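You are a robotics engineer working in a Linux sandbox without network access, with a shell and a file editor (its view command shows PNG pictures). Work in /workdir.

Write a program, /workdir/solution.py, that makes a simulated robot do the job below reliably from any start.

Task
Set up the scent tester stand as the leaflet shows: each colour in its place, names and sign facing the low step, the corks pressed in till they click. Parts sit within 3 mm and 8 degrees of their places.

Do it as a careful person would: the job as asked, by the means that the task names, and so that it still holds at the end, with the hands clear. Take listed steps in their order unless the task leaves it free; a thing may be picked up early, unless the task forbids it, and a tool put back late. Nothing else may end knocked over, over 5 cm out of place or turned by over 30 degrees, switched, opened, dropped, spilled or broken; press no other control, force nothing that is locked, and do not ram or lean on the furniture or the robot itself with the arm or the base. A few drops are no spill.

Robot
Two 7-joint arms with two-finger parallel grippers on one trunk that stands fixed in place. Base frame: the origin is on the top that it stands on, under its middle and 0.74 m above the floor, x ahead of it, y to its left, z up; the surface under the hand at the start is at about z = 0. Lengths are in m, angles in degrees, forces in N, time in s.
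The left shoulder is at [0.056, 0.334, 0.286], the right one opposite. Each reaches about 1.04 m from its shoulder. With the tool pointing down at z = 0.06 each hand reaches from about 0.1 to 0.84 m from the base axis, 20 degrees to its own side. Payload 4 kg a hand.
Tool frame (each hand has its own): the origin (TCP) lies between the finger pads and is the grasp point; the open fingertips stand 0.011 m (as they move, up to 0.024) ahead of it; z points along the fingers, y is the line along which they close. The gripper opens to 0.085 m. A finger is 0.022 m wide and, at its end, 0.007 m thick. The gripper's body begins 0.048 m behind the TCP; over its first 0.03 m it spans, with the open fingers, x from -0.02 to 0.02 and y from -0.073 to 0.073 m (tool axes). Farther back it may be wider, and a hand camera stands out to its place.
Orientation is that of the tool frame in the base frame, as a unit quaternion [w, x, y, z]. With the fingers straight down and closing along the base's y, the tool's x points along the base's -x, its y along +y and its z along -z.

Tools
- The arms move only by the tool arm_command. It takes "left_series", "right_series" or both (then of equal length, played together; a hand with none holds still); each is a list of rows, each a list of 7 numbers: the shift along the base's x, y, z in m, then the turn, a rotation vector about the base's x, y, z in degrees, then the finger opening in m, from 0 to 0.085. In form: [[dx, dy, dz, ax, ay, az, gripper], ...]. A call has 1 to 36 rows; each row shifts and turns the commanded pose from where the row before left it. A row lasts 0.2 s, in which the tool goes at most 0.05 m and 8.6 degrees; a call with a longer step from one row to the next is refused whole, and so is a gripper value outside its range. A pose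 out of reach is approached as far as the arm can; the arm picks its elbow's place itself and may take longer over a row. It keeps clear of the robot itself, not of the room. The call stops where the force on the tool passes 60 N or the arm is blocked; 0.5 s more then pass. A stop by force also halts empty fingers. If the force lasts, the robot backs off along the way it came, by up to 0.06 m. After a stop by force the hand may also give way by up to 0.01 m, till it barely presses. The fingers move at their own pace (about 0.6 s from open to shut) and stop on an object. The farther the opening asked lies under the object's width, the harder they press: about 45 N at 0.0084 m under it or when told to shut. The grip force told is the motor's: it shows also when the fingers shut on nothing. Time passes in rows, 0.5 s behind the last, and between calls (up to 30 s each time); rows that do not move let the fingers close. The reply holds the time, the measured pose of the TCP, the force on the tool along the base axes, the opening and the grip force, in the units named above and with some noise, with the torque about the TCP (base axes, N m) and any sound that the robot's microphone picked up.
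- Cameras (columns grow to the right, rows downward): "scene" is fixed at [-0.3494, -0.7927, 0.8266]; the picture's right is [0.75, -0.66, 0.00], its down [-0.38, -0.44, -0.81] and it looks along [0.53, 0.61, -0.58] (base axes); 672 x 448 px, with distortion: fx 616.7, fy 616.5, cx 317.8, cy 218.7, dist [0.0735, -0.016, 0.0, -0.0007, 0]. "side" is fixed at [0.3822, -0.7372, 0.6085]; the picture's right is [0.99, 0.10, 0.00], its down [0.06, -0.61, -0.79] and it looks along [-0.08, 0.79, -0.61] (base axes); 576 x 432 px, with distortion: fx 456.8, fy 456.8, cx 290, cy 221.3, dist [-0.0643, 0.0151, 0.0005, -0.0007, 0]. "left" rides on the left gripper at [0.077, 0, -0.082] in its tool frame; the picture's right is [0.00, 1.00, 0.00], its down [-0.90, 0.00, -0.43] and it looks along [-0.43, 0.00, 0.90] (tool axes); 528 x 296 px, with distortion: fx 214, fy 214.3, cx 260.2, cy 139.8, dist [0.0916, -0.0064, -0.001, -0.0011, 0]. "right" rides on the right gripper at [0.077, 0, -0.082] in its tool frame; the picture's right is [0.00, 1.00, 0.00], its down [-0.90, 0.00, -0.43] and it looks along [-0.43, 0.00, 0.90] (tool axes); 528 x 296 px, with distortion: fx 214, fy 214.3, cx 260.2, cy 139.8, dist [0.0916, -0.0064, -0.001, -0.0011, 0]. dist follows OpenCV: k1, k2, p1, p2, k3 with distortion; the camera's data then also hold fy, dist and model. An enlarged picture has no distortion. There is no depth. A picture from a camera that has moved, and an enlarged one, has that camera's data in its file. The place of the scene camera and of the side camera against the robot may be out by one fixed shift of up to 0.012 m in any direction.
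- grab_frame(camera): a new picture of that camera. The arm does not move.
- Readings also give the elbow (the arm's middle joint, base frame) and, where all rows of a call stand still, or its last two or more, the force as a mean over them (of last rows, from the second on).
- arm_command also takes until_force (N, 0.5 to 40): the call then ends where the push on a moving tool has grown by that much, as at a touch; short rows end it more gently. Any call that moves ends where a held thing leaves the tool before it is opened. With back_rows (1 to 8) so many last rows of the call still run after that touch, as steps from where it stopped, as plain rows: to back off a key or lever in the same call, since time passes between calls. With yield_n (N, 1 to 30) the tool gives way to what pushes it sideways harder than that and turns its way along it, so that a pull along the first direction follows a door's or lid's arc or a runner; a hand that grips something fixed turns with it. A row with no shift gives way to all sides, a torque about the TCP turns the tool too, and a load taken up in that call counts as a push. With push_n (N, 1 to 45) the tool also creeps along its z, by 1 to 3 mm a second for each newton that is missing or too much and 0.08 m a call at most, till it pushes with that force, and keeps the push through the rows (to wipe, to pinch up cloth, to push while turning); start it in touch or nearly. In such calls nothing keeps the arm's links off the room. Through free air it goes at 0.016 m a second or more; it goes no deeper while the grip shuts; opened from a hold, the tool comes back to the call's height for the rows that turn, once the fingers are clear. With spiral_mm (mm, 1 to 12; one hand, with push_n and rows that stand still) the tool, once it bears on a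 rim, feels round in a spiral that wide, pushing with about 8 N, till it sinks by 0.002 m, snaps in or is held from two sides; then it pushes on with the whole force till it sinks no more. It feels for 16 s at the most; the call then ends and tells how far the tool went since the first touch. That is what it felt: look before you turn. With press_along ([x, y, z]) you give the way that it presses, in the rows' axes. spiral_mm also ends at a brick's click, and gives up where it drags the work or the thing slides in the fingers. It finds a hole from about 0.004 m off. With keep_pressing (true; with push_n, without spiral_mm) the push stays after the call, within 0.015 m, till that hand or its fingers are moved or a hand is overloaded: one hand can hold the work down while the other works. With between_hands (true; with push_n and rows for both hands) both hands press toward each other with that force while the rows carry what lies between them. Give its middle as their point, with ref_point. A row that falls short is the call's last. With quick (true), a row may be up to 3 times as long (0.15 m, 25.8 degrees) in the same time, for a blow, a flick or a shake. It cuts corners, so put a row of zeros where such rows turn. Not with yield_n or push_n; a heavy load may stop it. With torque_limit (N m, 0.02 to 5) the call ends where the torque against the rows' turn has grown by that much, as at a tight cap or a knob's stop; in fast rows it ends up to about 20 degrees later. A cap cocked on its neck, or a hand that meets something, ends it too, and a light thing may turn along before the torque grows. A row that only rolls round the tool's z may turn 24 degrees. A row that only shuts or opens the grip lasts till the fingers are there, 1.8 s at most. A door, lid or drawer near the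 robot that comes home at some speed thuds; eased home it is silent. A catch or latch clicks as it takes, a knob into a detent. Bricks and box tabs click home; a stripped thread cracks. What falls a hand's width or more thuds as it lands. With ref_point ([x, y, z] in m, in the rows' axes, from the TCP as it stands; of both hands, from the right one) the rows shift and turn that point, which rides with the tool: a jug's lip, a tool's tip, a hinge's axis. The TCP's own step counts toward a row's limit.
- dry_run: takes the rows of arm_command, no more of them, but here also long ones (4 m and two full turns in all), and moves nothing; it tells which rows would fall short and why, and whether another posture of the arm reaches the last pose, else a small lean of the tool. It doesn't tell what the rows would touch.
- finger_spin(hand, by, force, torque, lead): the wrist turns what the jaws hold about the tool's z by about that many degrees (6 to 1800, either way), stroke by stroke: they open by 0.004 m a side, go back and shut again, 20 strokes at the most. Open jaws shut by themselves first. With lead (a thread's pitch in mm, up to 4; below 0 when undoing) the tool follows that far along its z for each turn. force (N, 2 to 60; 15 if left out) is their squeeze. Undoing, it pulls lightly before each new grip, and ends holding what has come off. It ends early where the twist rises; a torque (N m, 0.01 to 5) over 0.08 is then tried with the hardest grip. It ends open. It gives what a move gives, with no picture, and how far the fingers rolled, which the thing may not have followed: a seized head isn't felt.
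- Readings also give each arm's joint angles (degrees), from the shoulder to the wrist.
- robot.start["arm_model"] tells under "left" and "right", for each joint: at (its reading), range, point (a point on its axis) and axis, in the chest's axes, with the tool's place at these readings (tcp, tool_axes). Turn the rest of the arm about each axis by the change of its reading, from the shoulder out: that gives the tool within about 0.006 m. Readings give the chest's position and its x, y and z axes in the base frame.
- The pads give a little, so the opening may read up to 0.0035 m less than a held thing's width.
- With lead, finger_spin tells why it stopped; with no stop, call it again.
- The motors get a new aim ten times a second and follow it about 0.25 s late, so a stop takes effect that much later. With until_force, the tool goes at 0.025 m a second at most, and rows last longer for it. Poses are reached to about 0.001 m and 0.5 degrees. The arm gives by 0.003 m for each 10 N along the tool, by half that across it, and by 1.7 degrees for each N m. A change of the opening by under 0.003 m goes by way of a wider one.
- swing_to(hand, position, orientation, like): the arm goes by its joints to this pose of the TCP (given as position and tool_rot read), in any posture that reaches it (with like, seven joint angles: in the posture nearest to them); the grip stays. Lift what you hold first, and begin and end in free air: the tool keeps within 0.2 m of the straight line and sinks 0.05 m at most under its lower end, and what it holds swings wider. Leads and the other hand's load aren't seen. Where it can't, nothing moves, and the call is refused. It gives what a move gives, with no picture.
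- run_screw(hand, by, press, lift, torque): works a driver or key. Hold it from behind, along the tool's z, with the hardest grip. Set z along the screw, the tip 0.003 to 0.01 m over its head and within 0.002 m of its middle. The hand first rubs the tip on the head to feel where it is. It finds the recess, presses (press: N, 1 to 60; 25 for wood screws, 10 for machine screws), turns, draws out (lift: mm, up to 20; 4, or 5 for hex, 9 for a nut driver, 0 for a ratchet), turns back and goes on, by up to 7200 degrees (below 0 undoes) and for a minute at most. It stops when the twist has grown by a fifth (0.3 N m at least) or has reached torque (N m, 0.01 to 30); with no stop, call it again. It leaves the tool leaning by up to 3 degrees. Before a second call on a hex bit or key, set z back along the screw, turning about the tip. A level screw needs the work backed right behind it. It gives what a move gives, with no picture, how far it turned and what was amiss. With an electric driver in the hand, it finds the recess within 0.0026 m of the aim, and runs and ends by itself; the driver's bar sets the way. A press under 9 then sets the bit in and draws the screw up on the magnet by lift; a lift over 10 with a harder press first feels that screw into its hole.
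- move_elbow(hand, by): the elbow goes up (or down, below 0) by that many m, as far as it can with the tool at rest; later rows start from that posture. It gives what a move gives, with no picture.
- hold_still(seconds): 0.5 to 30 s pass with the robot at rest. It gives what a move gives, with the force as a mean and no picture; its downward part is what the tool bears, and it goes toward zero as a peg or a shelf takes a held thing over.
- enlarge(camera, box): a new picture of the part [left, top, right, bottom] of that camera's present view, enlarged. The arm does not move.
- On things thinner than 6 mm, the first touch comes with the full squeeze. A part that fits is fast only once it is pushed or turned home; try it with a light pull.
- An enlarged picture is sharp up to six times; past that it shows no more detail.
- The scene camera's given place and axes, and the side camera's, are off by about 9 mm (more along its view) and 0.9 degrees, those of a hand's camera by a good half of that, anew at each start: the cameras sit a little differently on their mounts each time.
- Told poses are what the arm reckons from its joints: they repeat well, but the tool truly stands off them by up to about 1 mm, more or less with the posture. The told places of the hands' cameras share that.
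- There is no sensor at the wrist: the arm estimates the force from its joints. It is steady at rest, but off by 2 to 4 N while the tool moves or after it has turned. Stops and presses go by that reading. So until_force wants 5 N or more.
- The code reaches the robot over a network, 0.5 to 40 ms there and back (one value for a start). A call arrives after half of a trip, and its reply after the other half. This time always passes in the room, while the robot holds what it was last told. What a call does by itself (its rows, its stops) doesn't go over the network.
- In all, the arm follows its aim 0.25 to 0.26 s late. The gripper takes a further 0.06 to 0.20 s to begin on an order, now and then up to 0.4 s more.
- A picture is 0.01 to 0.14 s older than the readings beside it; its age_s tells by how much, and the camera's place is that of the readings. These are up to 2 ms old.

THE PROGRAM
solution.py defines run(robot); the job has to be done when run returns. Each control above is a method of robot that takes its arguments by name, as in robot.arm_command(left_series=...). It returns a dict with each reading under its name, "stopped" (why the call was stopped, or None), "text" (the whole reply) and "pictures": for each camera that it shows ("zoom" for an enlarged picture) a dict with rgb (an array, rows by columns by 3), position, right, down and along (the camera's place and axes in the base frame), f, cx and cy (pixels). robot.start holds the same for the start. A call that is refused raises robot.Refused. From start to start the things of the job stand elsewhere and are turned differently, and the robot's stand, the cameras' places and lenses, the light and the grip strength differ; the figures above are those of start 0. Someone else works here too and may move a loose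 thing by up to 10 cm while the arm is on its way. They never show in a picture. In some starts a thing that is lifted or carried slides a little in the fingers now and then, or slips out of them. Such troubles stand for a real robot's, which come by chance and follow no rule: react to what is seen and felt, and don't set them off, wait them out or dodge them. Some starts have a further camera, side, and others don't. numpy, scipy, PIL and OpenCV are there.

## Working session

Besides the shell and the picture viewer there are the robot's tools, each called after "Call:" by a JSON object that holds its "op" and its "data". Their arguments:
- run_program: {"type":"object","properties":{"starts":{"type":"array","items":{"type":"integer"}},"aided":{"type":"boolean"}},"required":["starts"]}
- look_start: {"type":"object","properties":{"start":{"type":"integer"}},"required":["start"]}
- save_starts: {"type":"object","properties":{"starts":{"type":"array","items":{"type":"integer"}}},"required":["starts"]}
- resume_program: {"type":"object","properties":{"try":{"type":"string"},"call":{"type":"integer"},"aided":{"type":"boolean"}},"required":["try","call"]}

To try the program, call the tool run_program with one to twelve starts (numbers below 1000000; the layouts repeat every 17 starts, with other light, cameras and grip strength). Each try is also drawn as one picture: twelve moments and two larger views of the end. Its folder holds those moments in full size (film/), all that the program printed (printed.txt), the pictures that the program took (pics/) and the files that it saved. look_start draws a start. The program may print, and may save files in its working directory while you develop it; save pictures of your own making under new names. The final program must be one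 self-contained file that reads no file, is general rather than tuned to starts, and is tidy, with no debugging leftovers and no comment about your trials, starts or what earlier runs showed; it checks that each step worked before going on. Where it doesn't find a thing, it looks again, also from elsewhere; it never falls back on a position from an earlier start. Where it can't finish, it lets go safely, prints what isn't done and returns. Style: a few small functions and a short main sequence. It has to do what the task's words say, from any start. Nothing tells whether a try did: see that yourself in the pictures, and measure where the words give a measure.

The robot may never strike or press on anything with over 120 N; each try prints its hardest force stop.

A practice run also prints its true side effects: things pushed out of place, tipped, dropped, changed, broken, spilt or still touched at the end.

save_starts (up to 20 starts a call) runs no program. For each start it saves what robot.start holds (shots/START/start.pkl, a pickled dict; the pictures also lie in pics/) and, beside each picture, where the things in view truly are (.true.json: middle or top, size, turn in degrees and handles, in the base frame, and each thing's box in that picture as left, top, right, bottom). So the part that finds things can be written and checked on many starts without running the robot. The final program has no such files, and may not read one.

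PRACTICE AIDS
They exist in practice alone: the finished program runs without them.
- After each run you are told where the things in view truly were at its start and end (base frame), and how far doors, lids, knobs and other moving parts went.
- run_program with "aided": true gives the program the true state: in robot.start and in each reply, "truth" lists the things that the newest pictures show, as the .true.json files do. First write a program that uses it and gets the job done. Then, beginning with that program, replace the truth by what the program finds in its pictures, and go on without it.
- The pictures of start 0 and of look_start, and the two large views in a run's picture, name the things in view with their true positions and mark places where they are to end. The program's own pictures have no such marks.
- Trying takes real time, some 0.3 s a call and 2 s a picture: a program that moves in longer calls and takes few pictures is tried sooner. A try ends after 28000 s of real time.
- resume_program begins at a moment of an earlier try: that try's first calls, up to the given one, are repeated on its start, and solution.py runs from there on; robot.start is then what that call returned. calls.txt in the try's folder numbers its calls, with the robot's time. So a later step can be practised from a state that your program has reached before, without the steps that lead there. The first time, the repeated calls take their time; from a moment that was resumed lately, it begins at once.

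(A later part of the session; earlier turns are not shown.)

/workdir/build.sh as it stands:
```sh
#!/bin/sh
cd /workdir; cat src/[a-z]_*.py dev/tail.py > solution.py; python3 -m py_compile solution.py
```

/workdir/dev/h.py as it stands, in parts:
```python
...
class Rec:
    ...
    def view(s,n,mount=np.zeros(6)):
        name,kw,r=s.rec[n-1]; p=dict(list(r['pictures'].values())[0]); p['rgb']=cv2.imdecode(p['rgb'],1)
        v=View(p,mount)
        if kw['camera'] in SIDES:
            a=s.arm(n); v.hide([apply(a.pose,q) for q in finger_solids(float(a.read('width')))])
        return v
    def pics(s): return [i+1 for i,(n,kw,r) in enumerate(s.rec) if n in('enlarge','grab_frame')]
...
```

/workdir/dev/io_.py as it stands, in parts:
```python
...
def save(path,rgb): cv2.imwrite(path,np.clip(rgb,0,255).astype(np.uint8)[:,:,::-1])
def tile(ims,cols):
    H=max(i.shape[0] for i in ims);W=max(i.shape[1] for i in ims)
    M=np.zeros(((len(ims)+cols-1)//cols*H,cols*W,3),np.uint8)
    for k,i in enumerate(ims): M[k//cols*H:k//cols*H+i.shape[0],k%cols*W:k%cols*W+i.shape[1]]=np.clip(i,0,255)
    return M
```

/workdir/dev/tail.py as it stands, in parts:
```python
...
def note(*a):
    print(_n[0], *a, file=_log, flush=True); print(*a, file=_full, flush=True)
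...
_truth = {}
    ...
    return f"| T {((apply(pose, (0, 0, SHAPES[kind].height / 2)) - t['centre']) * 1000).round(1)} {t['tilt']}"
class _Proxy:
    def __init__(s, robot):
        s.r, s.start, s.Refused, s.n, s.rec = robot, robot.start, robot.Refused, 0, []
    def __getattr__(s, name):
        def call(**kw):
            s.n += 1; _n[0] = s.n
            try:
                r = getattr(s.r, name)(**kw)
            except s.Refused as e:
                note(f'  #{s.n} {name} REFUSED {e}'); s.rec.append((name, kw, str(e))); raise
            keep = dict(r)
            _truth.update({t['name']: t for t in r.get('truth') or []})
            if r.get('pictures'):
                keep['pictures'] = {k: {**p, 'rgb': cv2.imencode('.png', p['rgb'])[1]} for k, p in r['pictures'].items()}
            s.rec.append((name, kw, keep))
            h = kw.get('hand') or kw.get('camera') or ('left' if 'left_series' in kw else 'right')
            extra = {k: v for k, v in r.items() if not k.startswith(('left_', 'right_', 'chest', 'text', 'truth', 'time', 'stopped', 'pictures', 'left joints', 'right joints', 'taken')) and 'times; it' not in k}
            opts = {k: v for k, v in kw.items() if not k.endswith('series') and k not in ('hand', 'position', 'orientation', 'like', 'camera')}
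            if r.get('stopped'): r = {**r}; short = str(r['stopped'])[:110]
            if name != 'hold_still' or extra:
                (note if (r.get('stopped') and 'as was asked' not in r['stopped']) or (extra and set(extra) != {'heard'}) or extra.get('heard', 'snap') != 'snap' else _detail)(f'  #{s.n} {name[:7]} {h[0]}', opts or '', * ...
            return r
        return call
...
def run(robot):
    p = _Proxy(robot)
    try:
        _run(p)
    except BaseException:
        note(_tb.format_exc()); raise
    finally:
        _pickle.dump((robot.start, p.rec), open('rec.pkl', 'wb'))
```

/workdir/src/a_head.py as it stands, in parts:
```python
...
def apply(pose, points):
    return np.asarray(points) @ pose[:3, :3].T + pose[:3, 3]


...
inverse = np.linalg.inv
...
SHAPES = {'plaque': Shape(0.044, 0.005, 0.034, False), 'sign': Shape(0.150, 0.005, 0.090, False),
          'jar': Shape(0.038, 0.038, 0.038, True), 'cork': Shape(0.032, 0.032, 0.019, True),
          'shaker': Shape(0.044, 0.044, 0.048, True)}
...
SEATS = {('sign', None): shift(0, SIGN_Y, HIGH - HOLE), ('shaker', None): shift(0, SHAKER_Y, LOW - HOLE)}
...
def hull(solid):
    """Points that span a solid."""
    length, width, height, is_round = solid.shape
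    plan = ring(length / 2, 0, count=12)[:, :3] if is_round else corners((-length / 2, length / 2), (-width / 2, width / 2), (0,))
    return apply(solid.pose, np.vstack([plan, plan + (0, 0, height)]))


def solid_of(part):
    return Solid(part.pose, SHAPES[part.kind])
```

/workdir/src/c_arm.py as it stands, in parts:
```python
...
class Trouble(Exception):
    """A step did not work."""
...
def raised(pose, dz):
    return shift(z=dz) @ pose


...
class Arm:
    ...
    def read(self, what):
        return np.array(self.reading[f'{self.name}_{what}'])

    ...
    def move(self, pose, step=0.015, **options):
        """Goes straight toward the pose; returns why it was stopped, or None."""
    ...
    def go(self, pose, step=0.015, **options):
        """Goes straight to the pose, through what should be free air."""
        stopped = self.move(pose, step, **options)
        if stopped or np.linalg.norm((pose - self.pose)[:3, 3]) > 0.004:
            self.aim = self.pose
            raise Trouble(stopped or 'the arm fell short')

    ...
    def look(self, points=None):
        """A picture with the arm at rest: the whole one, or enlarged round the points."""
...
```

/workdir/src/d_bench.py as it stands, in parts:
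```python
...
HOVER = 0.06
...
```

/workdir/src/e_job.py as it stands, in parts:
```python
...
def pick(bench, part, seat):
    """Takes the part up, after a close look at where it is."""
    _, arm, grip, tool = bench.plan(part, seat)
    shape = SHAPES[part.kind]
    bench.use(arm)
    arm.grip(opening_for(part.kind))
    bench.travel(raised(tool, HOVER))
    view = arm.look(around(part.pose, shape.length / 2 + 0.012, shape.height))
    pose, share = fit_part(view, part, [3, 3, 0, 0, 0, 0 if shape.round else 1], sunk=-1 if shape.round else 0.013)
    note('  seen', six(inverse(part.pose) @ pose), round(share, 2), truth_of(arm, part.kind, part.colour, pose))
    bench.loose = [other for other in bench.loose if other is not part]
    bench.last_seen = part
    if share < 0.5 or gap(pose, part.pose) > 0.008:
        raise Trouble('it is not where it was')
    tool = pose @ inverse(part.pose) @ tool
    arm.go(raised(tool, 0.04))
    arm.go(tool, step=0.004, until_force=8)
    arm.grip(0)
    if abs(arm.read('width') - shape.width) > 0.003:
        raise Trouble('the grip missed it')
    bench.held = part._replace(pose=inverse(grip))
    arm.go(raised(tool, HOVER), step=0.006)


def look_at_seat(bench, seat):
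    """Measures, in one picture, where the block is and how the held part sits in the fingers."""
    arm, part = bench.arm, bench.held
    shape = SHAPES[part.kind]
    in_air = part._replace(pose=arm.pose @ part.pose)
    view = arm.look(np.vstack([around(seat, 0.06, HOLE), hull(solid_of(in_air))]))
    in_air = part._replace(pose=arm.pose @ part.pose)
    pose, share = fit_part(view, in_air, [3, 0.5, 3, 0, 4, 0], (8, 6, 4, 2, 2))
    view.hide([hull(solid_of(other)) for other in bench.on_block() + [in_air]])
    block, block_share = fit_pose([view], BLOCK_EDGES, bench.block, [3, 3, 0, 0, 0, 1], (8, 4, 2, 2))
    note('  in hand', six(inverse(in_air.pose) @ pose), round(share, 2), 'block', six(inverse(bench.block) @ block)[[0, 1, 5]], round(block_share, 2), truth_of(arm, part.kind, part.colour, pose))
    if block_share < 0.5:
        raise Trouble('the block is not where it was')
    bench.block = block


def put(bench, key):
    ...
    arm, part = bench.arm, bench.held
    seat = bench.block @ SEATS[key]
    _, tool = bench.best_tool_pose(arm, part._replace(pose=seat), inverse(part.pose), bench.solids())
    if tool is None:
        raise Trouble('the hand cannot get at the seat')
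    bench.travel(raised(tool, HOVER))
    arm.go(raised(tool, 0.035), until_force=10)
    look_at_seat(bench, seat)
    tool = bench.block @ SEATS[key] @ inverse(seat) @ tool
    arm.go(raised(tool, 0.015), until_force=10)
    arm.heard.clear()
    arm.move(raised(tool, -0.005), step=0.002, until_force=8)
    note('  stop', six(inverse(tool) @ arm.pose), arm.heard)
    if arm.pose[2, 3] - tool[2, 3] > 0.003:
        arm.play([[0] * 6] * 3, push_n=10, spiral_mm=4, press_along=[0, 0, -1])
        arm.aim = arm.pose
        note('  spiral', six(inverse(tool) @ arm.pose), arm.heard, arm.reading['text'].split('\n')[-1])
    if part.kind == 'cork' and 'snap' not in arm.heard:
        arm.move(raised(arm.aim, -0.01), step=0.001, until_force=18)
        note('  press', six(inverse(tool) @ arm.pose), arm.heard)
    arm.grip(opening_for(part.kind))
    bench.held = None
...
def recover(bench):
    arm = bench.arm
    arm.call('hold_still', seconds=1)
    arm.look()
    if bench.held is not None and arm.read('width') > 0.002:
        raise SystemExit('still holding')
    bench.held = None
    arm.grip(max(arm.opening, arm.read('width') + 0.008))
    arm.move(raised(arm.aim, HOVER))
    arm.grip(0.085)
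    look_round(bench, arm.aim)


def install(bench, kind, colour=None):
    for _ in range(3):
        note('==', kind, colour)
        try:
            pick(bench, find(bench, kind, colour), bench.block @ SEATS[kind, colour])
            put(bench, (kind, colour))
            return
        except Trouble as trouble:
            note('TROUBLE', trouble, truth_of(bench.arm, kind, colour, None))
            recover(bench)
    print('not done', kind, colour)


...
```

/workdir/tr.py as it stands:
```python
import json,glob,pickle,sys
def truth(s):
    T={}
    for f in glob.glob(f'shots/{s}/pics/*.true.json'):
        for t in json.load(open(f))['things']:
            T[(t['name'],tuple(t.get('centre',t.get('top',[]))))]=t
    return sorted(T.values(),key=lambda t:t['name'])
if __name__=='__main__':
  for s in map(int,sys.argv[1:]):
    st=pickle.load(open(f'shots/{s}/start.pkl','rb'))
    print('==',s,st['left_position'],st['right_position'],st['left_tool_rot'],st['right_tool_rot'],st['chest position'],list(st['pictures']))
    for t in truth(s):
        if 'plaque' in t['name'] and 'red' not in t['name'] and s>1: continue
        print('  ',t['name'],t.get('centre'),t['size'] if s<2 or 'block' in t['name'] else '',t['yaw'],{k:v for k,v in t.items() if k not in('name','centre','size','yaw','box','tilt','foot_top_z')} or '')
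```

```bash
cd /workdir; cut -c1-230 runs/011_start1/log.txt
```

```text
28 calib left [-0.5916  1.1805 11.4979 -0.0793  0.0574  0.4182 -3.9283 -0.6941  0.7031] 0.9612983770287141 [351.51  35.96   0.   -92.3 ]
55 calib right [-2.3885 -0.967   0.4434  0.1259 -0.5193  0.3462  0.0415  0.2687  0.2187] 0.9753846153846154 [351.78  35.91   0.   -92.08]
55 rack [ 358.3   333.29    0.   -100.61] 0.8573743922204214 leaflet [535.74  30.88   0.   -89.94]
55 stock [('jar', 'yellow', 184, -66), ('jar', 'red', 354, -406), ('jar', 'blue', 306, -278), ('jar', 'black', 452, -176), ('jar', 'purple', 376, -330), ('jar', 'green', 466, -366), ('cork', None, 498, 68), ('cork', None, 318, -15
55 == plaque red
55   plan right 1.1 grip [  -0.      0.    -46.09   -0.      0.   -180.  ] yaw 79
59   seen [-0.56  0.26 -0.    0.    0.    1.07] 0.71 | T [ 0.6  0.9 -0. ] 0
67   in hand [ 0.55 -0.43 -1.49  0.   -0.39 -0.  ] 0.67 block [0.05 0.21 0.04] 0.98 | T [-0.9 -0.1 -1.6] 0
69   stop [-0.08  0.2  -0.21 -0.   -0.16  0.06] []
73   check [-1.75  0.45  4.86  0.    0.   -0.  ] 0.97 [] | T [-0.2  2.4  4.9] 0
73 == plaque blue
73   plan left 6.8 grip [  0.     0.   -46.09   0.     0.     0.  ] yaw -101
80   seen [-1.18 -1.07 -0.    0.    0.   -0.11] 0.99 | T [-0.5  1.6 -0. ] 0
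89   in hand [-1.03 -0.66 -0.73  0.   -0.78  0.  ] 0.96 block [-0.37 -0.83 -0.26] 0.91 | T [-0.5  2.8 -0.4] 0
91   stop [-0.2  -0.18  0.19  0.    0.16 -0.19] []
95   check [-0.32 -0.5  -0.36  0.    0.    0.  ] 1.0 [] | T [-1.1  1.4 -0.4] 0
95 == plaque green
95   plan left 0.4 grip [  0.     0.   -46.09   0.     0.     0.  ] yaw -101
100   seen [-1.19 -1.95 -0.    0.    0.   -0.16] 0.91 | T [-1.4  1.9 -0. ] 0
109   in hand [-0.49 -0.58 -0.81  0.   -0.6   0.  ] 0.9 block [-0.14  0.13 -0.04] 0.93 | T [-0.4  2.2 -1.4] 0
111   stop [-0.22 -0.16 -0.01 -0.   -0.16  0.09] []
115   check [ 1.44 -0.63  4.86  0.    0.    0.  ] 0.88 [] | T [-0.7 -0.1  4.9] 0
115 == plaque yellow
115   plan left 4.3 grip [  0.     0.   -46.09   0.     0.     0.  ] yaw -101
120   seen [-1.35 -1.71 -0.    0.    0.    0.06] 1.0 | T [-1.2  1.  -0. ] 0
129   in hand [-0.6  -0.68 -0.09 -0.   -0.24 -0.  ] 1.0 block [0.2  0.42 0.04] 0.92 | T [-0.2  2.2 -0.3] 0
131   stop [ 0.11 -0.13  0.49  0.16 -0.    0.13] []
135   check [ 0.53 -0.73  0.28  0.    0.   -0.  ] 1.0 [] | T [-0.8  1.6  0.3] 0
135 == plaque black
135   plan left 4.9 grip [ -5.01   0.   -47.85  -0.    12.    -0.  ] yaw -101
140   seen [-1.18 -2.1  -0.    0.    0.    0.54] 0.61 | T [-0.6  1.  -0. ] 0
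148   in hand [-1.26 -0.52 -0.87  0.   -0.3   0.  ] 0.99 block [-0.11 -0.71 -0.05] 0.81 | T [-0.8  1.9 -0.9] 0
150   stop [-0.14 -0.2   0.02 -0.15  0.1  -0.09] []
154   check [ 4.02 -0.31  9.88  0.    0.    0.  ] 0.82 [] | T [-1.2 -2.4  9.9] 0
154 == plaque purple
154   plan left 4.5 grip [  0.     0.   -46.09   0.     0.     0.  ] yaw -101
159   seen [-1.06 -2.87 -0.    0.    0.   -0.23] 0.91 | T [-1.3  0.8 -0. ] 0
168   in hand [-0.32 -0.62 -0.44  0.    0.08  0.  ] 0.96 block [0.55 0.89 0.01] 0.94 | T [-0.6  2.  -1.1] 0
170   stop [ 0.1  -0.06  0.59  0.    0.16 -0.08] []
174   check [ 0.18 -0.78 -0.83  0.    0.    0.  ] 0.99 [] | T [-0.   2.  -0.8] 0
174 == jar red
174   plan right 2.1 grip [  0.    0.  -40.7   0.    0.    0. ] yaw -15
181   seen [ 0.19 -1.89  0.    0.    0.    0.  ] 0.93 | T [0.2 1.1 0. ] 0
190   in hand [ 0.4   0.62 -0.79 -0.    0.59  0.  ] 0.97 block [0.07 0.08 0.29] 0.97 | T [ 0.1  0.8 -0.7] 0
192   stop [ 0.28  0.18 -0.1   0.08  0.14  0.28] []
196   check [-0.59  0.43 -0.5   0.    0.   -0.  ] 0.86 [] | T [-0.3  0.6 -0.5] 0
196 == jar blue
196   plan left 2.1 grip [  0.    0.  -40.7   0.    0.    0. ] yaw -75
204   seen [ 0.05 -0.89  0.    0.    0.    0.  ] 0.97 | T [0.1 1.1 0. ] 0
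212   in hand [ 0.16  0.13 -0.68  0.    0.04 -0.  ] 0.87 block [-0.29 -0.89 -0.26] 0.94 | T [-0.5  1.  -0.7] 0
214   stop [ 0.52  0.25 -0.4   0.14  0.08 -0.06] []
218   check [ 0.25  0.7  -0.43  0.    0.    0.  ] 0.92 [] | T [-0.   0.9 -0.4] 0
218 == jar green
218   plan right 2.1 grip [  0.    0.  -40.7   0.    0.    0. ] yaw 0
225   seen [ 0.88 -0.19  0.    0.    0.    0.  ] 0.9 | T [-0.1  0.8  0. ] 0
233   in hand [ 6.82  1.81  4.77  0.   -5.84  0.  ] 0.48 block [0.06 0.81 0.24] 0.92 | T [ 3.1  4.2 10.6] 1
235   stop [ 0.01  0.14 -5.6   0.03 -0.11  0.15] []
236   #236 arm_com r {'push_n': 10, 'spiral_mm': 4, 'press_along': [0, 0, -1]} t=402.2 p=[0.3933, 0.0002, 0.083] F=[1.0, 1.0, -0.5] w=0.0376 g=23.6 STOP stopped in row 3 (right hand): it sank and bears again, or is held from two s
236   spiral [-1.83  2.56 -6.3   0.97  1.31 -1.05] [] stopped in row 3 (right hand): it sank and bears again, or is held from two sides; the commanded pose is now the measured one
240   check [ 1.54  0.11 -0.44  0.    0.    0.  ] 0.91 [] | T [-0.2  0.8 -0.4] 0
240 == jar yellow
240   plan right 0.0 grip [  0.    0.  -40.7   0.    0.    0. ] yaw 45
244   seen [ 0.53 -0.97  0.    0.    0.    0.  ] 0.94 | T [0.5 1.  0. ] 0
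253   in hand [-0.41  0.74 -1.16 -0.    0.24 -0.  ] 0.96 block [ 0.5  -0.15 -0.09] 0.96 | T [-0.1  0.5 -1. ] 0
255   stop [ 0.04  0.03 -0.5  -0.08 -0.14 -0.05] []
259   check [-0.56 -0.36 -0.38  0.    0.    0.  ] 0.95 [] | T [-0.2  1.4 -0.4] 0
259 == jar black
259   plan right 0.2 grip [  0.    0.  -40.7   0.    0.    0. ] yaw 15
263   seen [ 0.63 -0.48  0.    0.    0.    0.  ] 0.94 | T [0.6 0.5 0. ] 0
272   in hand [ 0.1   0.69 -0.76  0.    0.86 -0.  ] 0.8 block [ 0.12  0.07 -0.02] 0.9 | T [-0.1  0.9 -0.8] 0
274   stop [-0.3  -0.01 -0.1   0.11  0.01  0.06] []
278   check [-0.7   1.54  3.45  0.    0.    0.  ] 0.52 [] | T [1.4 0.4 3.5] 0
278 == jar purple
278   plan right 0.0 grip [  0.    0.  -40.7   0.    0.    0. ] yaw -45
283   seen [ 0.45 -0.8   0.    0.    0.    0.  ] 0.97 | T [0.5 1.2 0. ] 0
292   in hand [ 1.08  0.66 -1.92  0.   -2.7   0.  ] 0.73 block [ 0.03 -0.13  0.02] 0.97 | T [-1.4  0.2 -2. ] 1
294   stop [-0.4  -0.06 -9.2   0.21  0.14  0.08] []
295   #295 arm_com r {'push_n': 10, 'spiral_mm': 4, 'press_along': [0, 0, -1]} t=488.9 p=[0.3071, -0.043, 0.0526] F=[0.3, -1.0, 0.3] w=0.038 g=23.6 STOP stopped in row 3 (right hand): it sank and bears again, or is held from two s
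295   spiral [-1.    1.65  0.1   0.   -0.    0.08] [] stopped in row 3 (right hand): it sank and bears again, or is held from two sides; the commanded pose is now the measured one
299   check [-0.41  2.13  4.04  0.    0.    0.  ] 0.58 [] | T [1.9 2.2 4. ] 0
299 == cork red
299   plan left 3.5 grip [  0.     0.   -32.82   0.     0.     0.  ] yaw -75
307   seen [0.37 0.47 0.   0.   0.   0.  ] 0.99 
315   in hand [ 0.37  0.23 -0.16 -0.    0.06  0.  ] 0.98 block [-0.16 -0.7  -0.19] 0.99 
317   stop [-0.34 -0.22 -0.18  0.16 -0.28  0.03] ['snap']
321   check [-0.47  0.31  0.8   0.    0.   -0.  ] 0.95 ['snap'] 
321 == cork blue
321   plan left 1.6 grip [  0.     0.   -32.82   0.     0.     0.  ] yaw -45
325   seen [-0.68 -0.03  0.    0.    0.    0.  ] 0.91 
333   in hand [-0.08  0.05 -0.22 -0.   -0.2  -0.  ] 1.0 block [-0.09  0.42 -0.03] 0.96 
335   stop [ 0.21 -0.03  0.02 -0.05 -0.1  -0.12] ['snap']
339   check [0.37 0.07 0.43 0.   0.   0.  ] 0.97 ['snap'] 
339 == cork green
339   plan left 1.5 grip [  0.     0.   -32.82   0.     0.     0.  ] yaw -75
344   seen [-0.21  0.04  0.    0.    0.    0.  ] 0.93 
353   in hand [ 2.95  0.08  1.91  0.   -6.15 -0.  ] 0.75 block [-0.09  0.07 -0.  ] 0.96 
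355   stop [ 0.34 -0.04  0.02 -0.16 -0.04  0.11] ['snap']
359   check [ 0.86  0.21  0.62  0.    0.   -0.  ] 0.91 ['snap'] 
359 == cork yellow
359   plan left 1.5 grip [  0.     0.   -32.82   0.     0.     0.  ] yaw -90
363   seen [-0.25 -0.03  0.    0.    0.    0.  ] 0.95 
371   in hand [ 2.51 -0.68  2.37  0.   -5.15  0.  ] 0.86 block [ 0.1  -0.05  0.03] 0.63 
373   stop [-0.21 -0.15  0.42  0.09 -0.07  0.12] ['snap']
377   check [4.27 0.7  5.91 0.   0.   0.  ] 0.59 ['snap'] 
377 == cork black
377   plan left 1.5 grip [  0.     0.   -32.82   0.     0.     0.  ] yaw -105
381   seen [1.91 0.67 0.   0.   0.   0.  ] 0.97 
389   in hand [ 2.59  0.02  2.28  0.   -5.65 -0.  ] 0.84 block [ 0.15 -0.39 -0.  ] 0.93 
391   stop [-0.01 -0.27  0.12 -0.26  0.02 -0.12] ['snap']
395   check [-0.21  0.03  0.67  0.    0.   -0.  ] 0.95 ['snap'] 
395 == cork purple
395   plan right 3.6 grip [  0.     0.   -32.82   0.     0.     0.  ] yaw 15
402   seen [ 0.16 -0.23  0.    0.    0.    0.  ] 0.96 
411   in hand [ 2.84  0.53  1.91 -0.   -4.92 -0.  ] 0.86 block [-0.05  0.75  0.28] 0.95 
413   stop [-0.05 -0.46  0.32 -0.06  0.1  -0.1 ] ['snap']
417   check [-0.64 -0.38  0.19  0.    0.   -0.  ] 0.86 ['snap'] 
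417 == sign None
417   plan left 2.8 grip [  0.     0.   -88.09   0.     0.     0.  ] yaw -101
424   seen [-1.31 -2.8  -0.    0.    0.   -0.16] 1.0 | T [-1.1  1.  -0. ] 0
433   in hand [-3.6  -0.89  3.99 -0.    4.78 -0.  ] 0.99 block [-0.59 -0.6  -0.3 ] 0.73 | T [-1.2  1.2  3. ] 0
435   stop [ 0.45 -0.53  0.39  0.24 -0.09 -0.29] []
439   check [ 0.49 -0.12 -0.11  0.    0.   -0.  ] 1.0 [] | T [-0.   1.1 -0.1] 0
439 == shaker None
439   plan left 0.3 grip [  0.     0.   -47.91   0.     0.     0.  ] yaw -105
444   seen [-0.08  0.57  0.    0.    0.    0.  ] 0.86 | T [-1.1  1.6  0. ] 0
452   in hand [ 1.18 -1.16  1.44  0.   -0.91  0.  ] 0.48 block [0.19 0.21 0.14] 0.66 | T [-0.9  1.8 17.4] 0
453 TROUBLE the arm fell short {'name': 'steel shaker', 'centre': [0.305, 0.036, 0.044], 'size': [0.044, 0.044, 0.048], 'yaw': -61.0, 'tilt': 5, 'foot_top_z': [0.018, 0.07]}
456 Traceback (most recent call last):
  File "solution.py", line 886, in install
    put(bench, (kind, colour))
    ~~~^^^^^^^^^^^^^^^^^^^^^^^
  File "solution.py", line 847, in put
    arm.go(raised(tool, 0.015), until_force=10)
    ~~~~~~^^^^^^^^^^^^^^^^^^^^^^^^^^^^^^^^^^^^^
  File "solution.py", line 554, in go
    raise Trouble(stopped or 'the arm fell short')
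<run_path>.Trouble: the arm fell short

During handling of the above exception, another exception occurred:

Traceback (most recent call last):
  File "solution.py", line 952, in run
    _run(p)
    ~~~~^^^
  File "solution.py", line 902, in run
    install(bench, 'shaker')
    ~~~~~~~^^^^^^^^^^^^^^^^^
  File "solution.py", line 890, in install
    recover(bench)
    ~~~~~~~^^^^^^^
  File "solution.py", line 873, in recover
    raise SystemExit('still holding')
SystemExit: still holding
```

View /workdir/runs/011_start1/film.png

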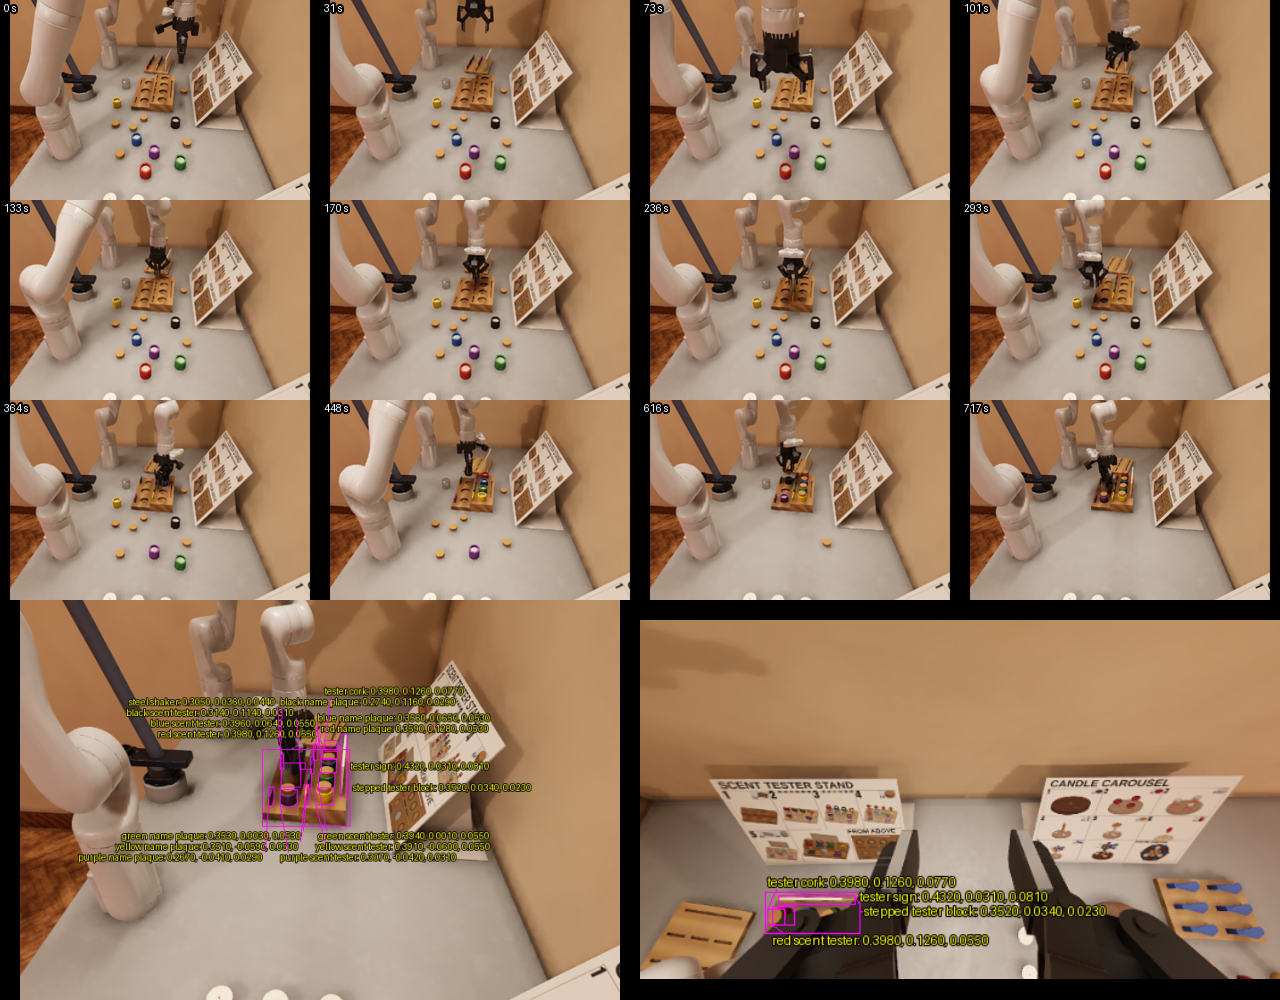

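```bash
cd /workdir; ls -la --time-style=full-iso runs/011_start1/ | head; cat > /tmp/a.py <<'E'
exec(open('dev/h.py').read())
R=Rec('011')
ims=[R.view(n).rgb.astype(np.uint8) for n in (190,233,292,333,353,371,433,452,456)]
print([i.shape for i in ims])
save('/tmp/o.png',tile([cv2.resize(i,(528,296)) for i in ims],3))
E
python3 /tmp/a.py; cat dev/io_.py; sed -n '/== shaker/,$p' runs/011_start1/full.txt | cut -c1-170 | head -24
```

```text
total 21980
drwxr-xr-x  4 agent agent     4096 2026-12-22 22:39:34.255633457 +0000 .
drwxr-xr-x 21 agent agent     4096 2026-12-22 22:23:54.567599112 +0000 ..
-rw-r--r--  1 agent agent    10116 1970-01-01 00:00:00.000000000 +0000 calls.txt
drwxr-xr-x  2 agent agent     4096 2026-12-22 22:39:34.211633455 +0000 film
-rw-r--r--  1 agent agent  1350476 1970-01-01 00:00:00.000000000 +0000 film.png
-rw-r--r--  1 agent agent    43987 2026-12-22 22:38:44.915631653 +0000 full.txt
-rw-r--r--  1 agent agent    10568 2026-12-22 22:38:44.915631653 +0000 log.txt
drwxr-xr-x  2 agent agent     4096 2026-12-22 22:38:44.893017955 +0000 pics
-rw-r--r--  1 agent agent       14 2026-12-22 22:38:44.947631654 +0000 printed.txt
[(296, 528, 3), (296, 528, 3), (296, 528, 3), (296, 528, 3), (296, 528, 3), (296, 528, 3), (296, 528, 3), (296, 528, 3), (296, 528, 3)]
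import json,glob,cv2,numpy as np,os
def load(path):
    path=path[:-4] if path.endswith('.png') else path
    d=json.load(open(path+'.json'))
    d={k:(np.array(v) if isinstance(v,list) else v) for k,v in d.items()}
    d['rgb']=cv2.imread(path+'.png')[:,:,::-1].copy()
    return d
def pics(run,suffix=''):
    return [p for p in sorted(glob.glob(f'runs/{run}/pics/*{suffix}.png')) if '/000_' not in p]
def save(path,rgb): cv2.imwrite(path,np.clip(rgb,0,255).astype(np.uint8)[:,:,::-1])
def tile(ims,cols):
    H=max(i.shape[0] for i in ims);W=max(i.shape[1] for i in ims)
    M=np.zeros(((len(ims)+cols-1)//cols*H,cols*W,3),np.uint8)
    for k,i in enumerate(ims): M[k//cols*H:k//cols*H+i.shape[0],k%cols*W:k%cols*W+i.shape[1]]=np.clip(i,0,255)
    return M
== shaker None
  plan left 0.3 grip [  0.     0.   -47.91   0.     0.     0.  ] yaw -105
  #440 arm_com l  t=695.4 p=[0.4321, 0.0324, 0.1789] F=[-1.4, -0.8, -1.8] w=0.0556 g=0.1  
  #441 swing_t l  t=696.9 p=[0.309, 0.0395, 0.1997] F=[-0.3, 0.9, -1.9] w=0.0556 g=0.1  
  #442 swing_t l  t=698.9 p=[0.1959, 0.0944, 0.1076] F=[-0.9, 1.0, 0.3] w=0.0556 g=0.1  
  #444 enlarge l {'box': [134, 68, 379, 205]}  
  seen [-0.08  0.57  0.    0.    0.    0.  ] 0.86 | T [-1.1  1.6  0. ] 0
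  #445 arm_com l  t=700.8 p=[0.1963, 0.0949, 0.0873] F=[-2.4, -0.7, -1.1] w=0.0556 g=0.0  
  #446 arm_com l {'until_force': 8} t=703.3 p=[0.1957, 0.0951, 0.0478] F=[2.1, 1.2, 1.2] w=0.0556 g=0.0  
  #447 arm_com l  t=704.7 p=[0.1957, 0.0951, 0.048] F=[1.9, 0.6, 1.1] w=0.0441 g=23.9  
  #448 arm_com l  t=707.2 p=[0.1958, 0.0948, 0.108] F=[0.5, 2.3, -0.6] w=0.0441 g=23.5  
  #449 swing_t l  t=710.8 p=[0.3037, 0.0386, 0.1197] F=[1.6, 2.6, 1.2] w=0.0441 g=23.6  
  #450 arm_com l {'until_force': 10} t=712.4 p=[0.3042, 0.0382, 0.0944] F=[0.9, -0.9, 0.4] w=0.0441 g=23.6  
  #452 enlarge l {'box': [42, 4, 492, 256]}  
  in hand [ 1.18 -1.16  1.44  0.   -0.91  0.  ] 0.48 block [0.19 0.21 0.14] 0.66 | T [-0.9  1.8 17.4] 0
  #453 arm_com l {'until_force': 10} t=714.8 p=[0.3068, 0.0355, 0.0812] F=[2.9, 1.3, 8.9] w=0.0441 g=23.8  
TROUBLE the arm fell short {'name': 'steel shaker', 'centre': [0.305, 0.036, 0.044], 'size': [0.044, 0.044, 0.048], 'yaw': -61.0, 'tilt': 5, 'foot_top_z': [0.018, 0.07]}
  #456 grab_fr l   
Traceback (most recent call last):
  File "solution.py", line 886, in install
    put(bench, (kind, colour))
    ~~~^^^^^^^^^^^^^^^^^^^^^^^
  File "solution.py", line 847, in put
    arm.go(raised(tool, 0.015), until_force=10)
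```

View /tmp/o.png

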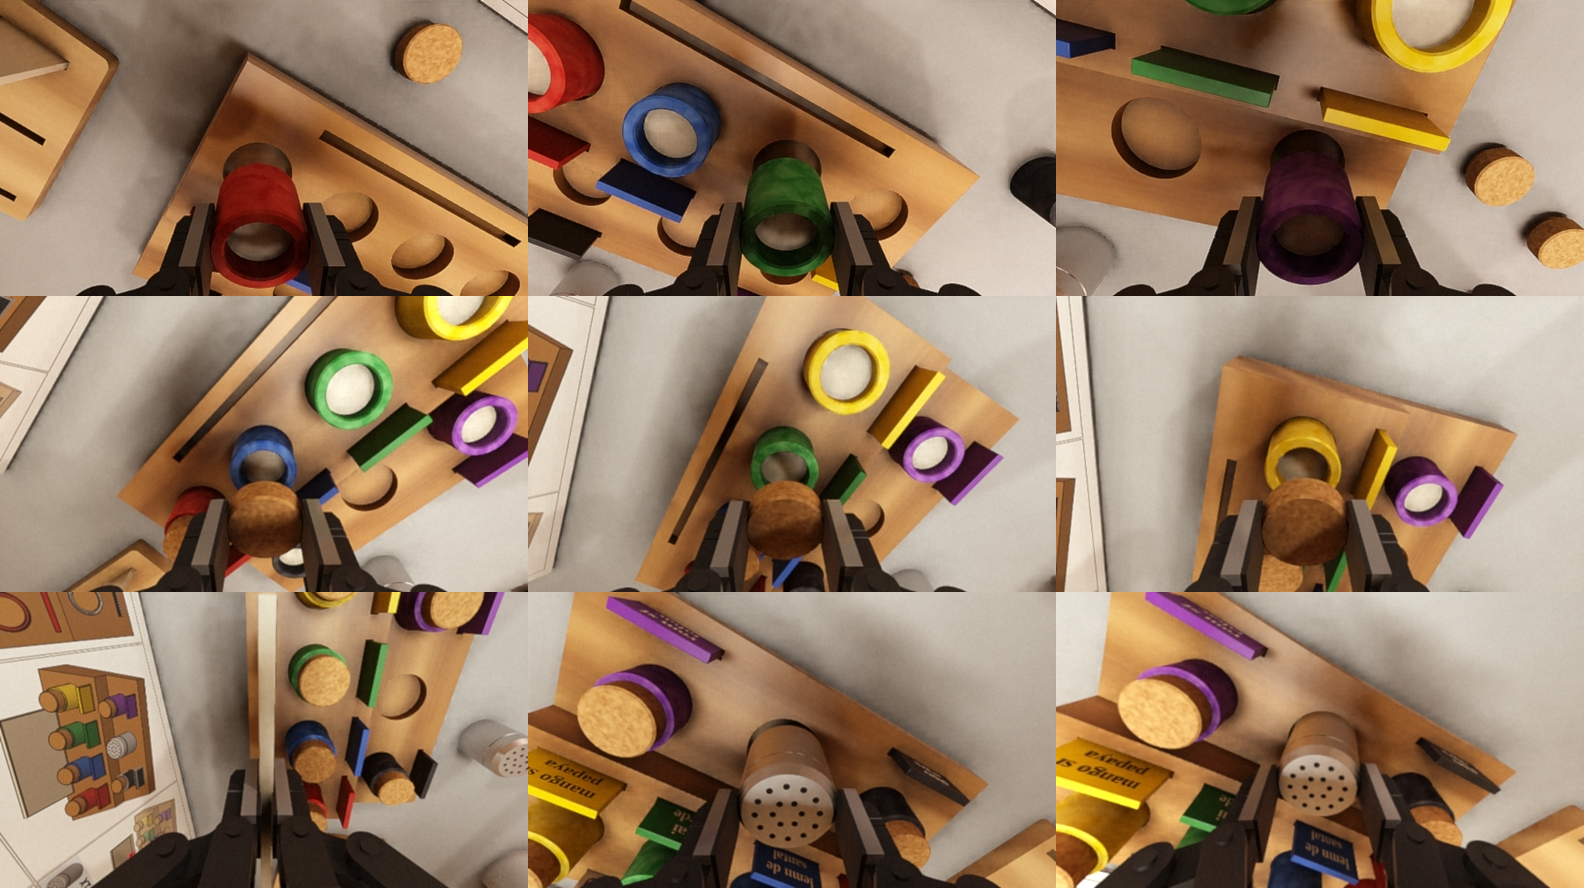

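```bash
cd /workdir; for d in runs/009_*; do echo $d $(stat -c %y $d/log.txt | cut -c12-19) $(ls -la --time-style=full-iso $d/pics | sed -n '8p' | awk '{print $7}'); done; cat > /tmp/a.py <<'E'
exec(open('dev/h.py').read())
R=Rec('011')
r=R.rec[352][2]
print(r.keys())
for t in r['truth']: print(t)
print(len(R.pics()))
print(R.rec[235][2]['text'][-400:])
E
python3 /tmp/a.py; head -5 runs/011_start1/calls.txt; ls -la --time-style=full-iso runs/011_start1/pics | awk '{print $7,$9}' | grep png | sed -n '5,30p' | cut -c1-8,19- | tr '\n' ' '
```

```text
runs/009_start1 21:59:10 00:00:00.000000000
runs/009_start11 21:59:06 00:00:00.000000000
runs/009_start13 21:59:10 00:00:00.000000000
runs/009_start2 21:58:48 00:00:00.000000000
runs/009_start3 21:58:48 00:00:00.000000000
runs/009_start6 21:58:48 00:00:00.000000000
runs/009_start8 21:59:11 00:00:00.000000000
runs/009_start9 21:58:52 00:00:00.000000000
dict_keys(['stopped', 'text', '1.26 times; it has an f, cx and cy of its own', 'truth', 'pictures'])
{'name': 'stepped tester block', 'centre': [0.352, 0.034, 0.023], 'size': [0.256, 0.188, 0.046], 'yaw': -92.0, 'tilt': 0, 'foot_top_z': [0.0, 0.046]}
{'name': 'red scent tester', 'centre': [0.398, 0.126, 0.055], 'size': [0.038, 0.038, 0.038], 'yaw': -129.0, 'tilt': 0, 'foot_top_z': [0.036, 0.074]}
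{'name': 'red name plaque', 'centre': [0.359, 0.128, 0.053], 'size': [0.044, 0.005, 0.034], 'yaw': -92.0, 'tilt': 0, 'foot_top_z': [0.036, 0.07]}
{'name': 'blue scent tester', 'centre': [0.396, 0.064, 0.055], 'size': [0.038, 0.038, 0.038], 'yaw': 110.0, 'tilt': 0, 'foot_top_z': [0.036, 0.074]}
{'name': 'blue name plaque', 'centre': [0.356, 0.065, 0.053], 'size': [0.044, 0.005, 0.034], 'yaw': -92.0, 'tilt': 0, 'foot_top_z': [0.036, 0.07]}
{'name': 'green scent tester', 'centre': [0.394, 0.001, 0.055], 'size': [0.038, 0.038, 0.038], 'yaw': 144.0, 'tilt': 0, 'foot_top_z': [0.036, 0.074]}
{'name': 'green name plaque', 'centre': [0.353, 0.003, 0.053], 'size': [0.044, 0.005, 0.034], 'yaw': -92.0, 'tilt': 0, 'foot_top_z': [0.036, 0.07]}
{'name': 'yellow scent tester', 'centre': [0.391, -0.06, 0.055], 'size': [0.038, 0.038, 0.038], 'yaw': 108.0, 'tilt': 0, 'foot_top_z': [0.036, 0.074]}
{'name': 'yellow name plaque', 'centre': [0.351, -0.059, 0.053], 'size': [0.044, 0.005, 0.034], 'yaw': -92.0, 'tilt': 0, 'foot_top_z': [0.036, 0.07]}
{'name': 'black scent tester', 'centre': [0.314, 0.115, 0.031], 'size': [0.038, 0.038, 0.038], 'yaw': -123.0, 'tilt': 0, 'foot_top_z': [0.012, 0.05]}
{'name': 'black name plaque', 'centre': [0.274, 0.116, 0.029], 'size': [0.044, 0.005, 0.034], 'yaw': -92.0, 'tilt': 0, 'foot_top_z': [0.012, 0.046]}
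{'name': 'purple scent tester', 'centre': [0.308, -0.043, 0.031], 'size': [0.038, 0.038, 0.038], 'yaw': -60.0, 'tilt': 0, 'foot_top_z': [0.012, 0.05]}
{'name': 'purple name plaque', 'centre': [0.267, -0.041, 0.029], 'size': [0.044, 0.005, 0.034], 'yaw': -92.0, 'tilt': 0, 'foot_top_z': [0.012, 0.046]}
{'name': 'tester sign', 'centre': [0.411, 0.324, 0.051], 'size': [0.15, 0.005, 0.09], 'yaw': -101.0, 'tilt': 0, 'foot_top_z': [0.006, 0.096]}
{'name': 'steel shaker', 'centre': [0.197, 0.093, 0.024], 'size': [0.044, 0.044, 0.048], 'yaw': -14.0, 'tilt': 0, 'foot_top_z': [0.0, 0.048]}
{'name': 'tester cork', 'centre': [0.398, 0.126, 0.077], 'size': [0.032, 0.032, 0.019], 'yaw': 116.0, 'tilt': 0, 'foot_top_z': [0.067, 0.086]}
76
ght_elbow: [0.2451, -0.1619, 0.625]
right joints allow a turn about the tool's z of: [210.0, -240.0]
the right tool went since the first touch: [-0.0008, -0.0028, 0.0005]
chest position: [-0.0, -0.0001, 0.2858]
chest axes: [[1.0, 0.0, 0.0], [0.0, 1.0, 0.0], [0.0, 0.0, 1.0]]
stopped in row 3 (right hand): it sank and bears again, or is held from two sides; the commanded pose is now the measured one
1 7.8 s swing_to
2 8.6 s swing_to
3 11.1 s swing_to
4 19.0 s swing_to
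5 25.0 s swing_to
00:00:00 010_left.png 00:00:00 013_left.png 00:00:00 017_left.png 00:00:00 020_left.png 00:00:00 024_zoom.png 00:00:00 027_zoom.png 00:00:00 031_zoom.png 00:00:00 035_zoom.png 00:00:00 044_right.png 00:00:00 047_right.png 00:00:00 051_right.png 00:00:00 054_right.png 00:00:00 058_zoom.png 00:00:00 061_zoom.png 00:00:00 065_zoom.png 00:00:00 069_zoom.png 00:00:00 075_zoom.png 00:00:00 084_zoom.png 00:00:00 091_zoom.png 00:00:00 100_zoom.png 00:00:00 110_zoom.png 00:00:00 117_zoom.png 00:00:00 123_zoom.png 00:00:00 133_zoom.png 00:00:00 140_zoom.png 00:00:00 146_zoom.png 
```

```bash
cd /workdir; python3 - <<'E'
p='src/e_job.py'; s=open(p).read()
s=s.replace('''    tool = bench.block @ SEATS[key] @ inverse(seat) @ tool
    arm.go(raised(tool, 0.015), until_force=10)
    arm.heard.clear()
    arm.move(raised(tool, -0.005), step=0.002, until_force=8)
''','''    tool = bench.block @ SEATS[key] @ inverse(seat) @ tool
    tool = raised(tool, bench.slid)
    arm.move(raised(tool, 0.015), until_force=10)
    arm.heard.clear()
    arm.move(raised(tool, -0.005), step=0.002, until_force=8)
''')
s=s.replace('''    if block_share < 0.5:
        raise Trouble('the block is not where it was')
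''','''    bench.slid = true_slide(part, in_air.pose)
    if arm.read('width') < 0.002:
        raise Trouble('it fell')
    if block_share < 0.5:
        raise Trouble('the block is not where it was')
''')
s=s.replace('''    if bench.held is not None and arm.read('width') > 0.002:
        raise SystemExit('still holding')
''','')
s=s.replace('''    arm.go(raised(tool, HOVER), step=0.006)
''','''    arm.go(raised(tool, HOVER), step=0.006)
    arm.look(hull(solid_of(part._replace(pose=arm.pose @ bench.held.pose))))
    true_slide(part, arm.pose @ bench.held.pose)
''')
s=s.replace('''            recover(bench)
    print''','''            try:
                recover(bench)
            except Trouble as trouble:
                note('TROUBLE IN RECOVER', trouble)
            if 'not found' in str(locals().get('trouble')):
                break
    print''').replace("for _ in range(3):\n        note('=='","for _ in range(2):\n        note('=='")
open(p,'w').write(s)
p='dev/tail.py'; s=open(p).read()
s=s.replace('''class _Proxy:''','''def _name(kind, colour):
    return {'plaque': f'{colour} name plaque', 'jar': f'{colour} scent tester', 'sign': 'tester sign', 'shaker': 'steel shaker'}.get(kind)
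def true_slide(part, pose):
    t = _truth.get(_name(part.kind, part.colour))
    if t is None: return 0
    d = t['centre'] - apply(pose, (0, 0, SHAPES[part.kind].height / 2))
    if np.linalg.norm(d) > 0.0028 or t['tilt'] > 1: note('  SLID', (d * 1000).round(1), t['tilt'], t['yaw'])
    return -d[2] if -0.03 < d[2] < -0.002 else 0
def _watch(new, r):
    for t in new:
        o = _truth.get(t['name'])
        if o and t['tilt'] + o['tilt'] < 1000 and (np.linalg.norm(np.subtract(t['centre'], o['centre'])) > 0.003 or abs(t['tilt'] - o['tilt']) > 3):
            if (t['foot_top_z'][0] < 0.008 or t['tilt'] > 10 or 'block' in t['name']):
                note('  MOVED', t['name'], o['centre'], o['yaw'], o['tilt'], '->', t['centre'], t['yaw'], t['tilt'])
class _Proxy:''')
s=s.replace("            _truth.update(","            _watch(r.get('truth') or [], r)\n            _truth.update(")
s=s.replace("    p = _Proxy(robot)\n","    p = _Proxy(robot)\n    _truth.update({t['name']: t for t in robot.start.get('truth') or []})\n")
open(p,'w').write(s)
E
./build.sh; free -m
```

```text
               total        used        free      shared  buff/cache   available
Mem:            3984         318        3577          13         308        3666
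Swap:              0           0           0
```

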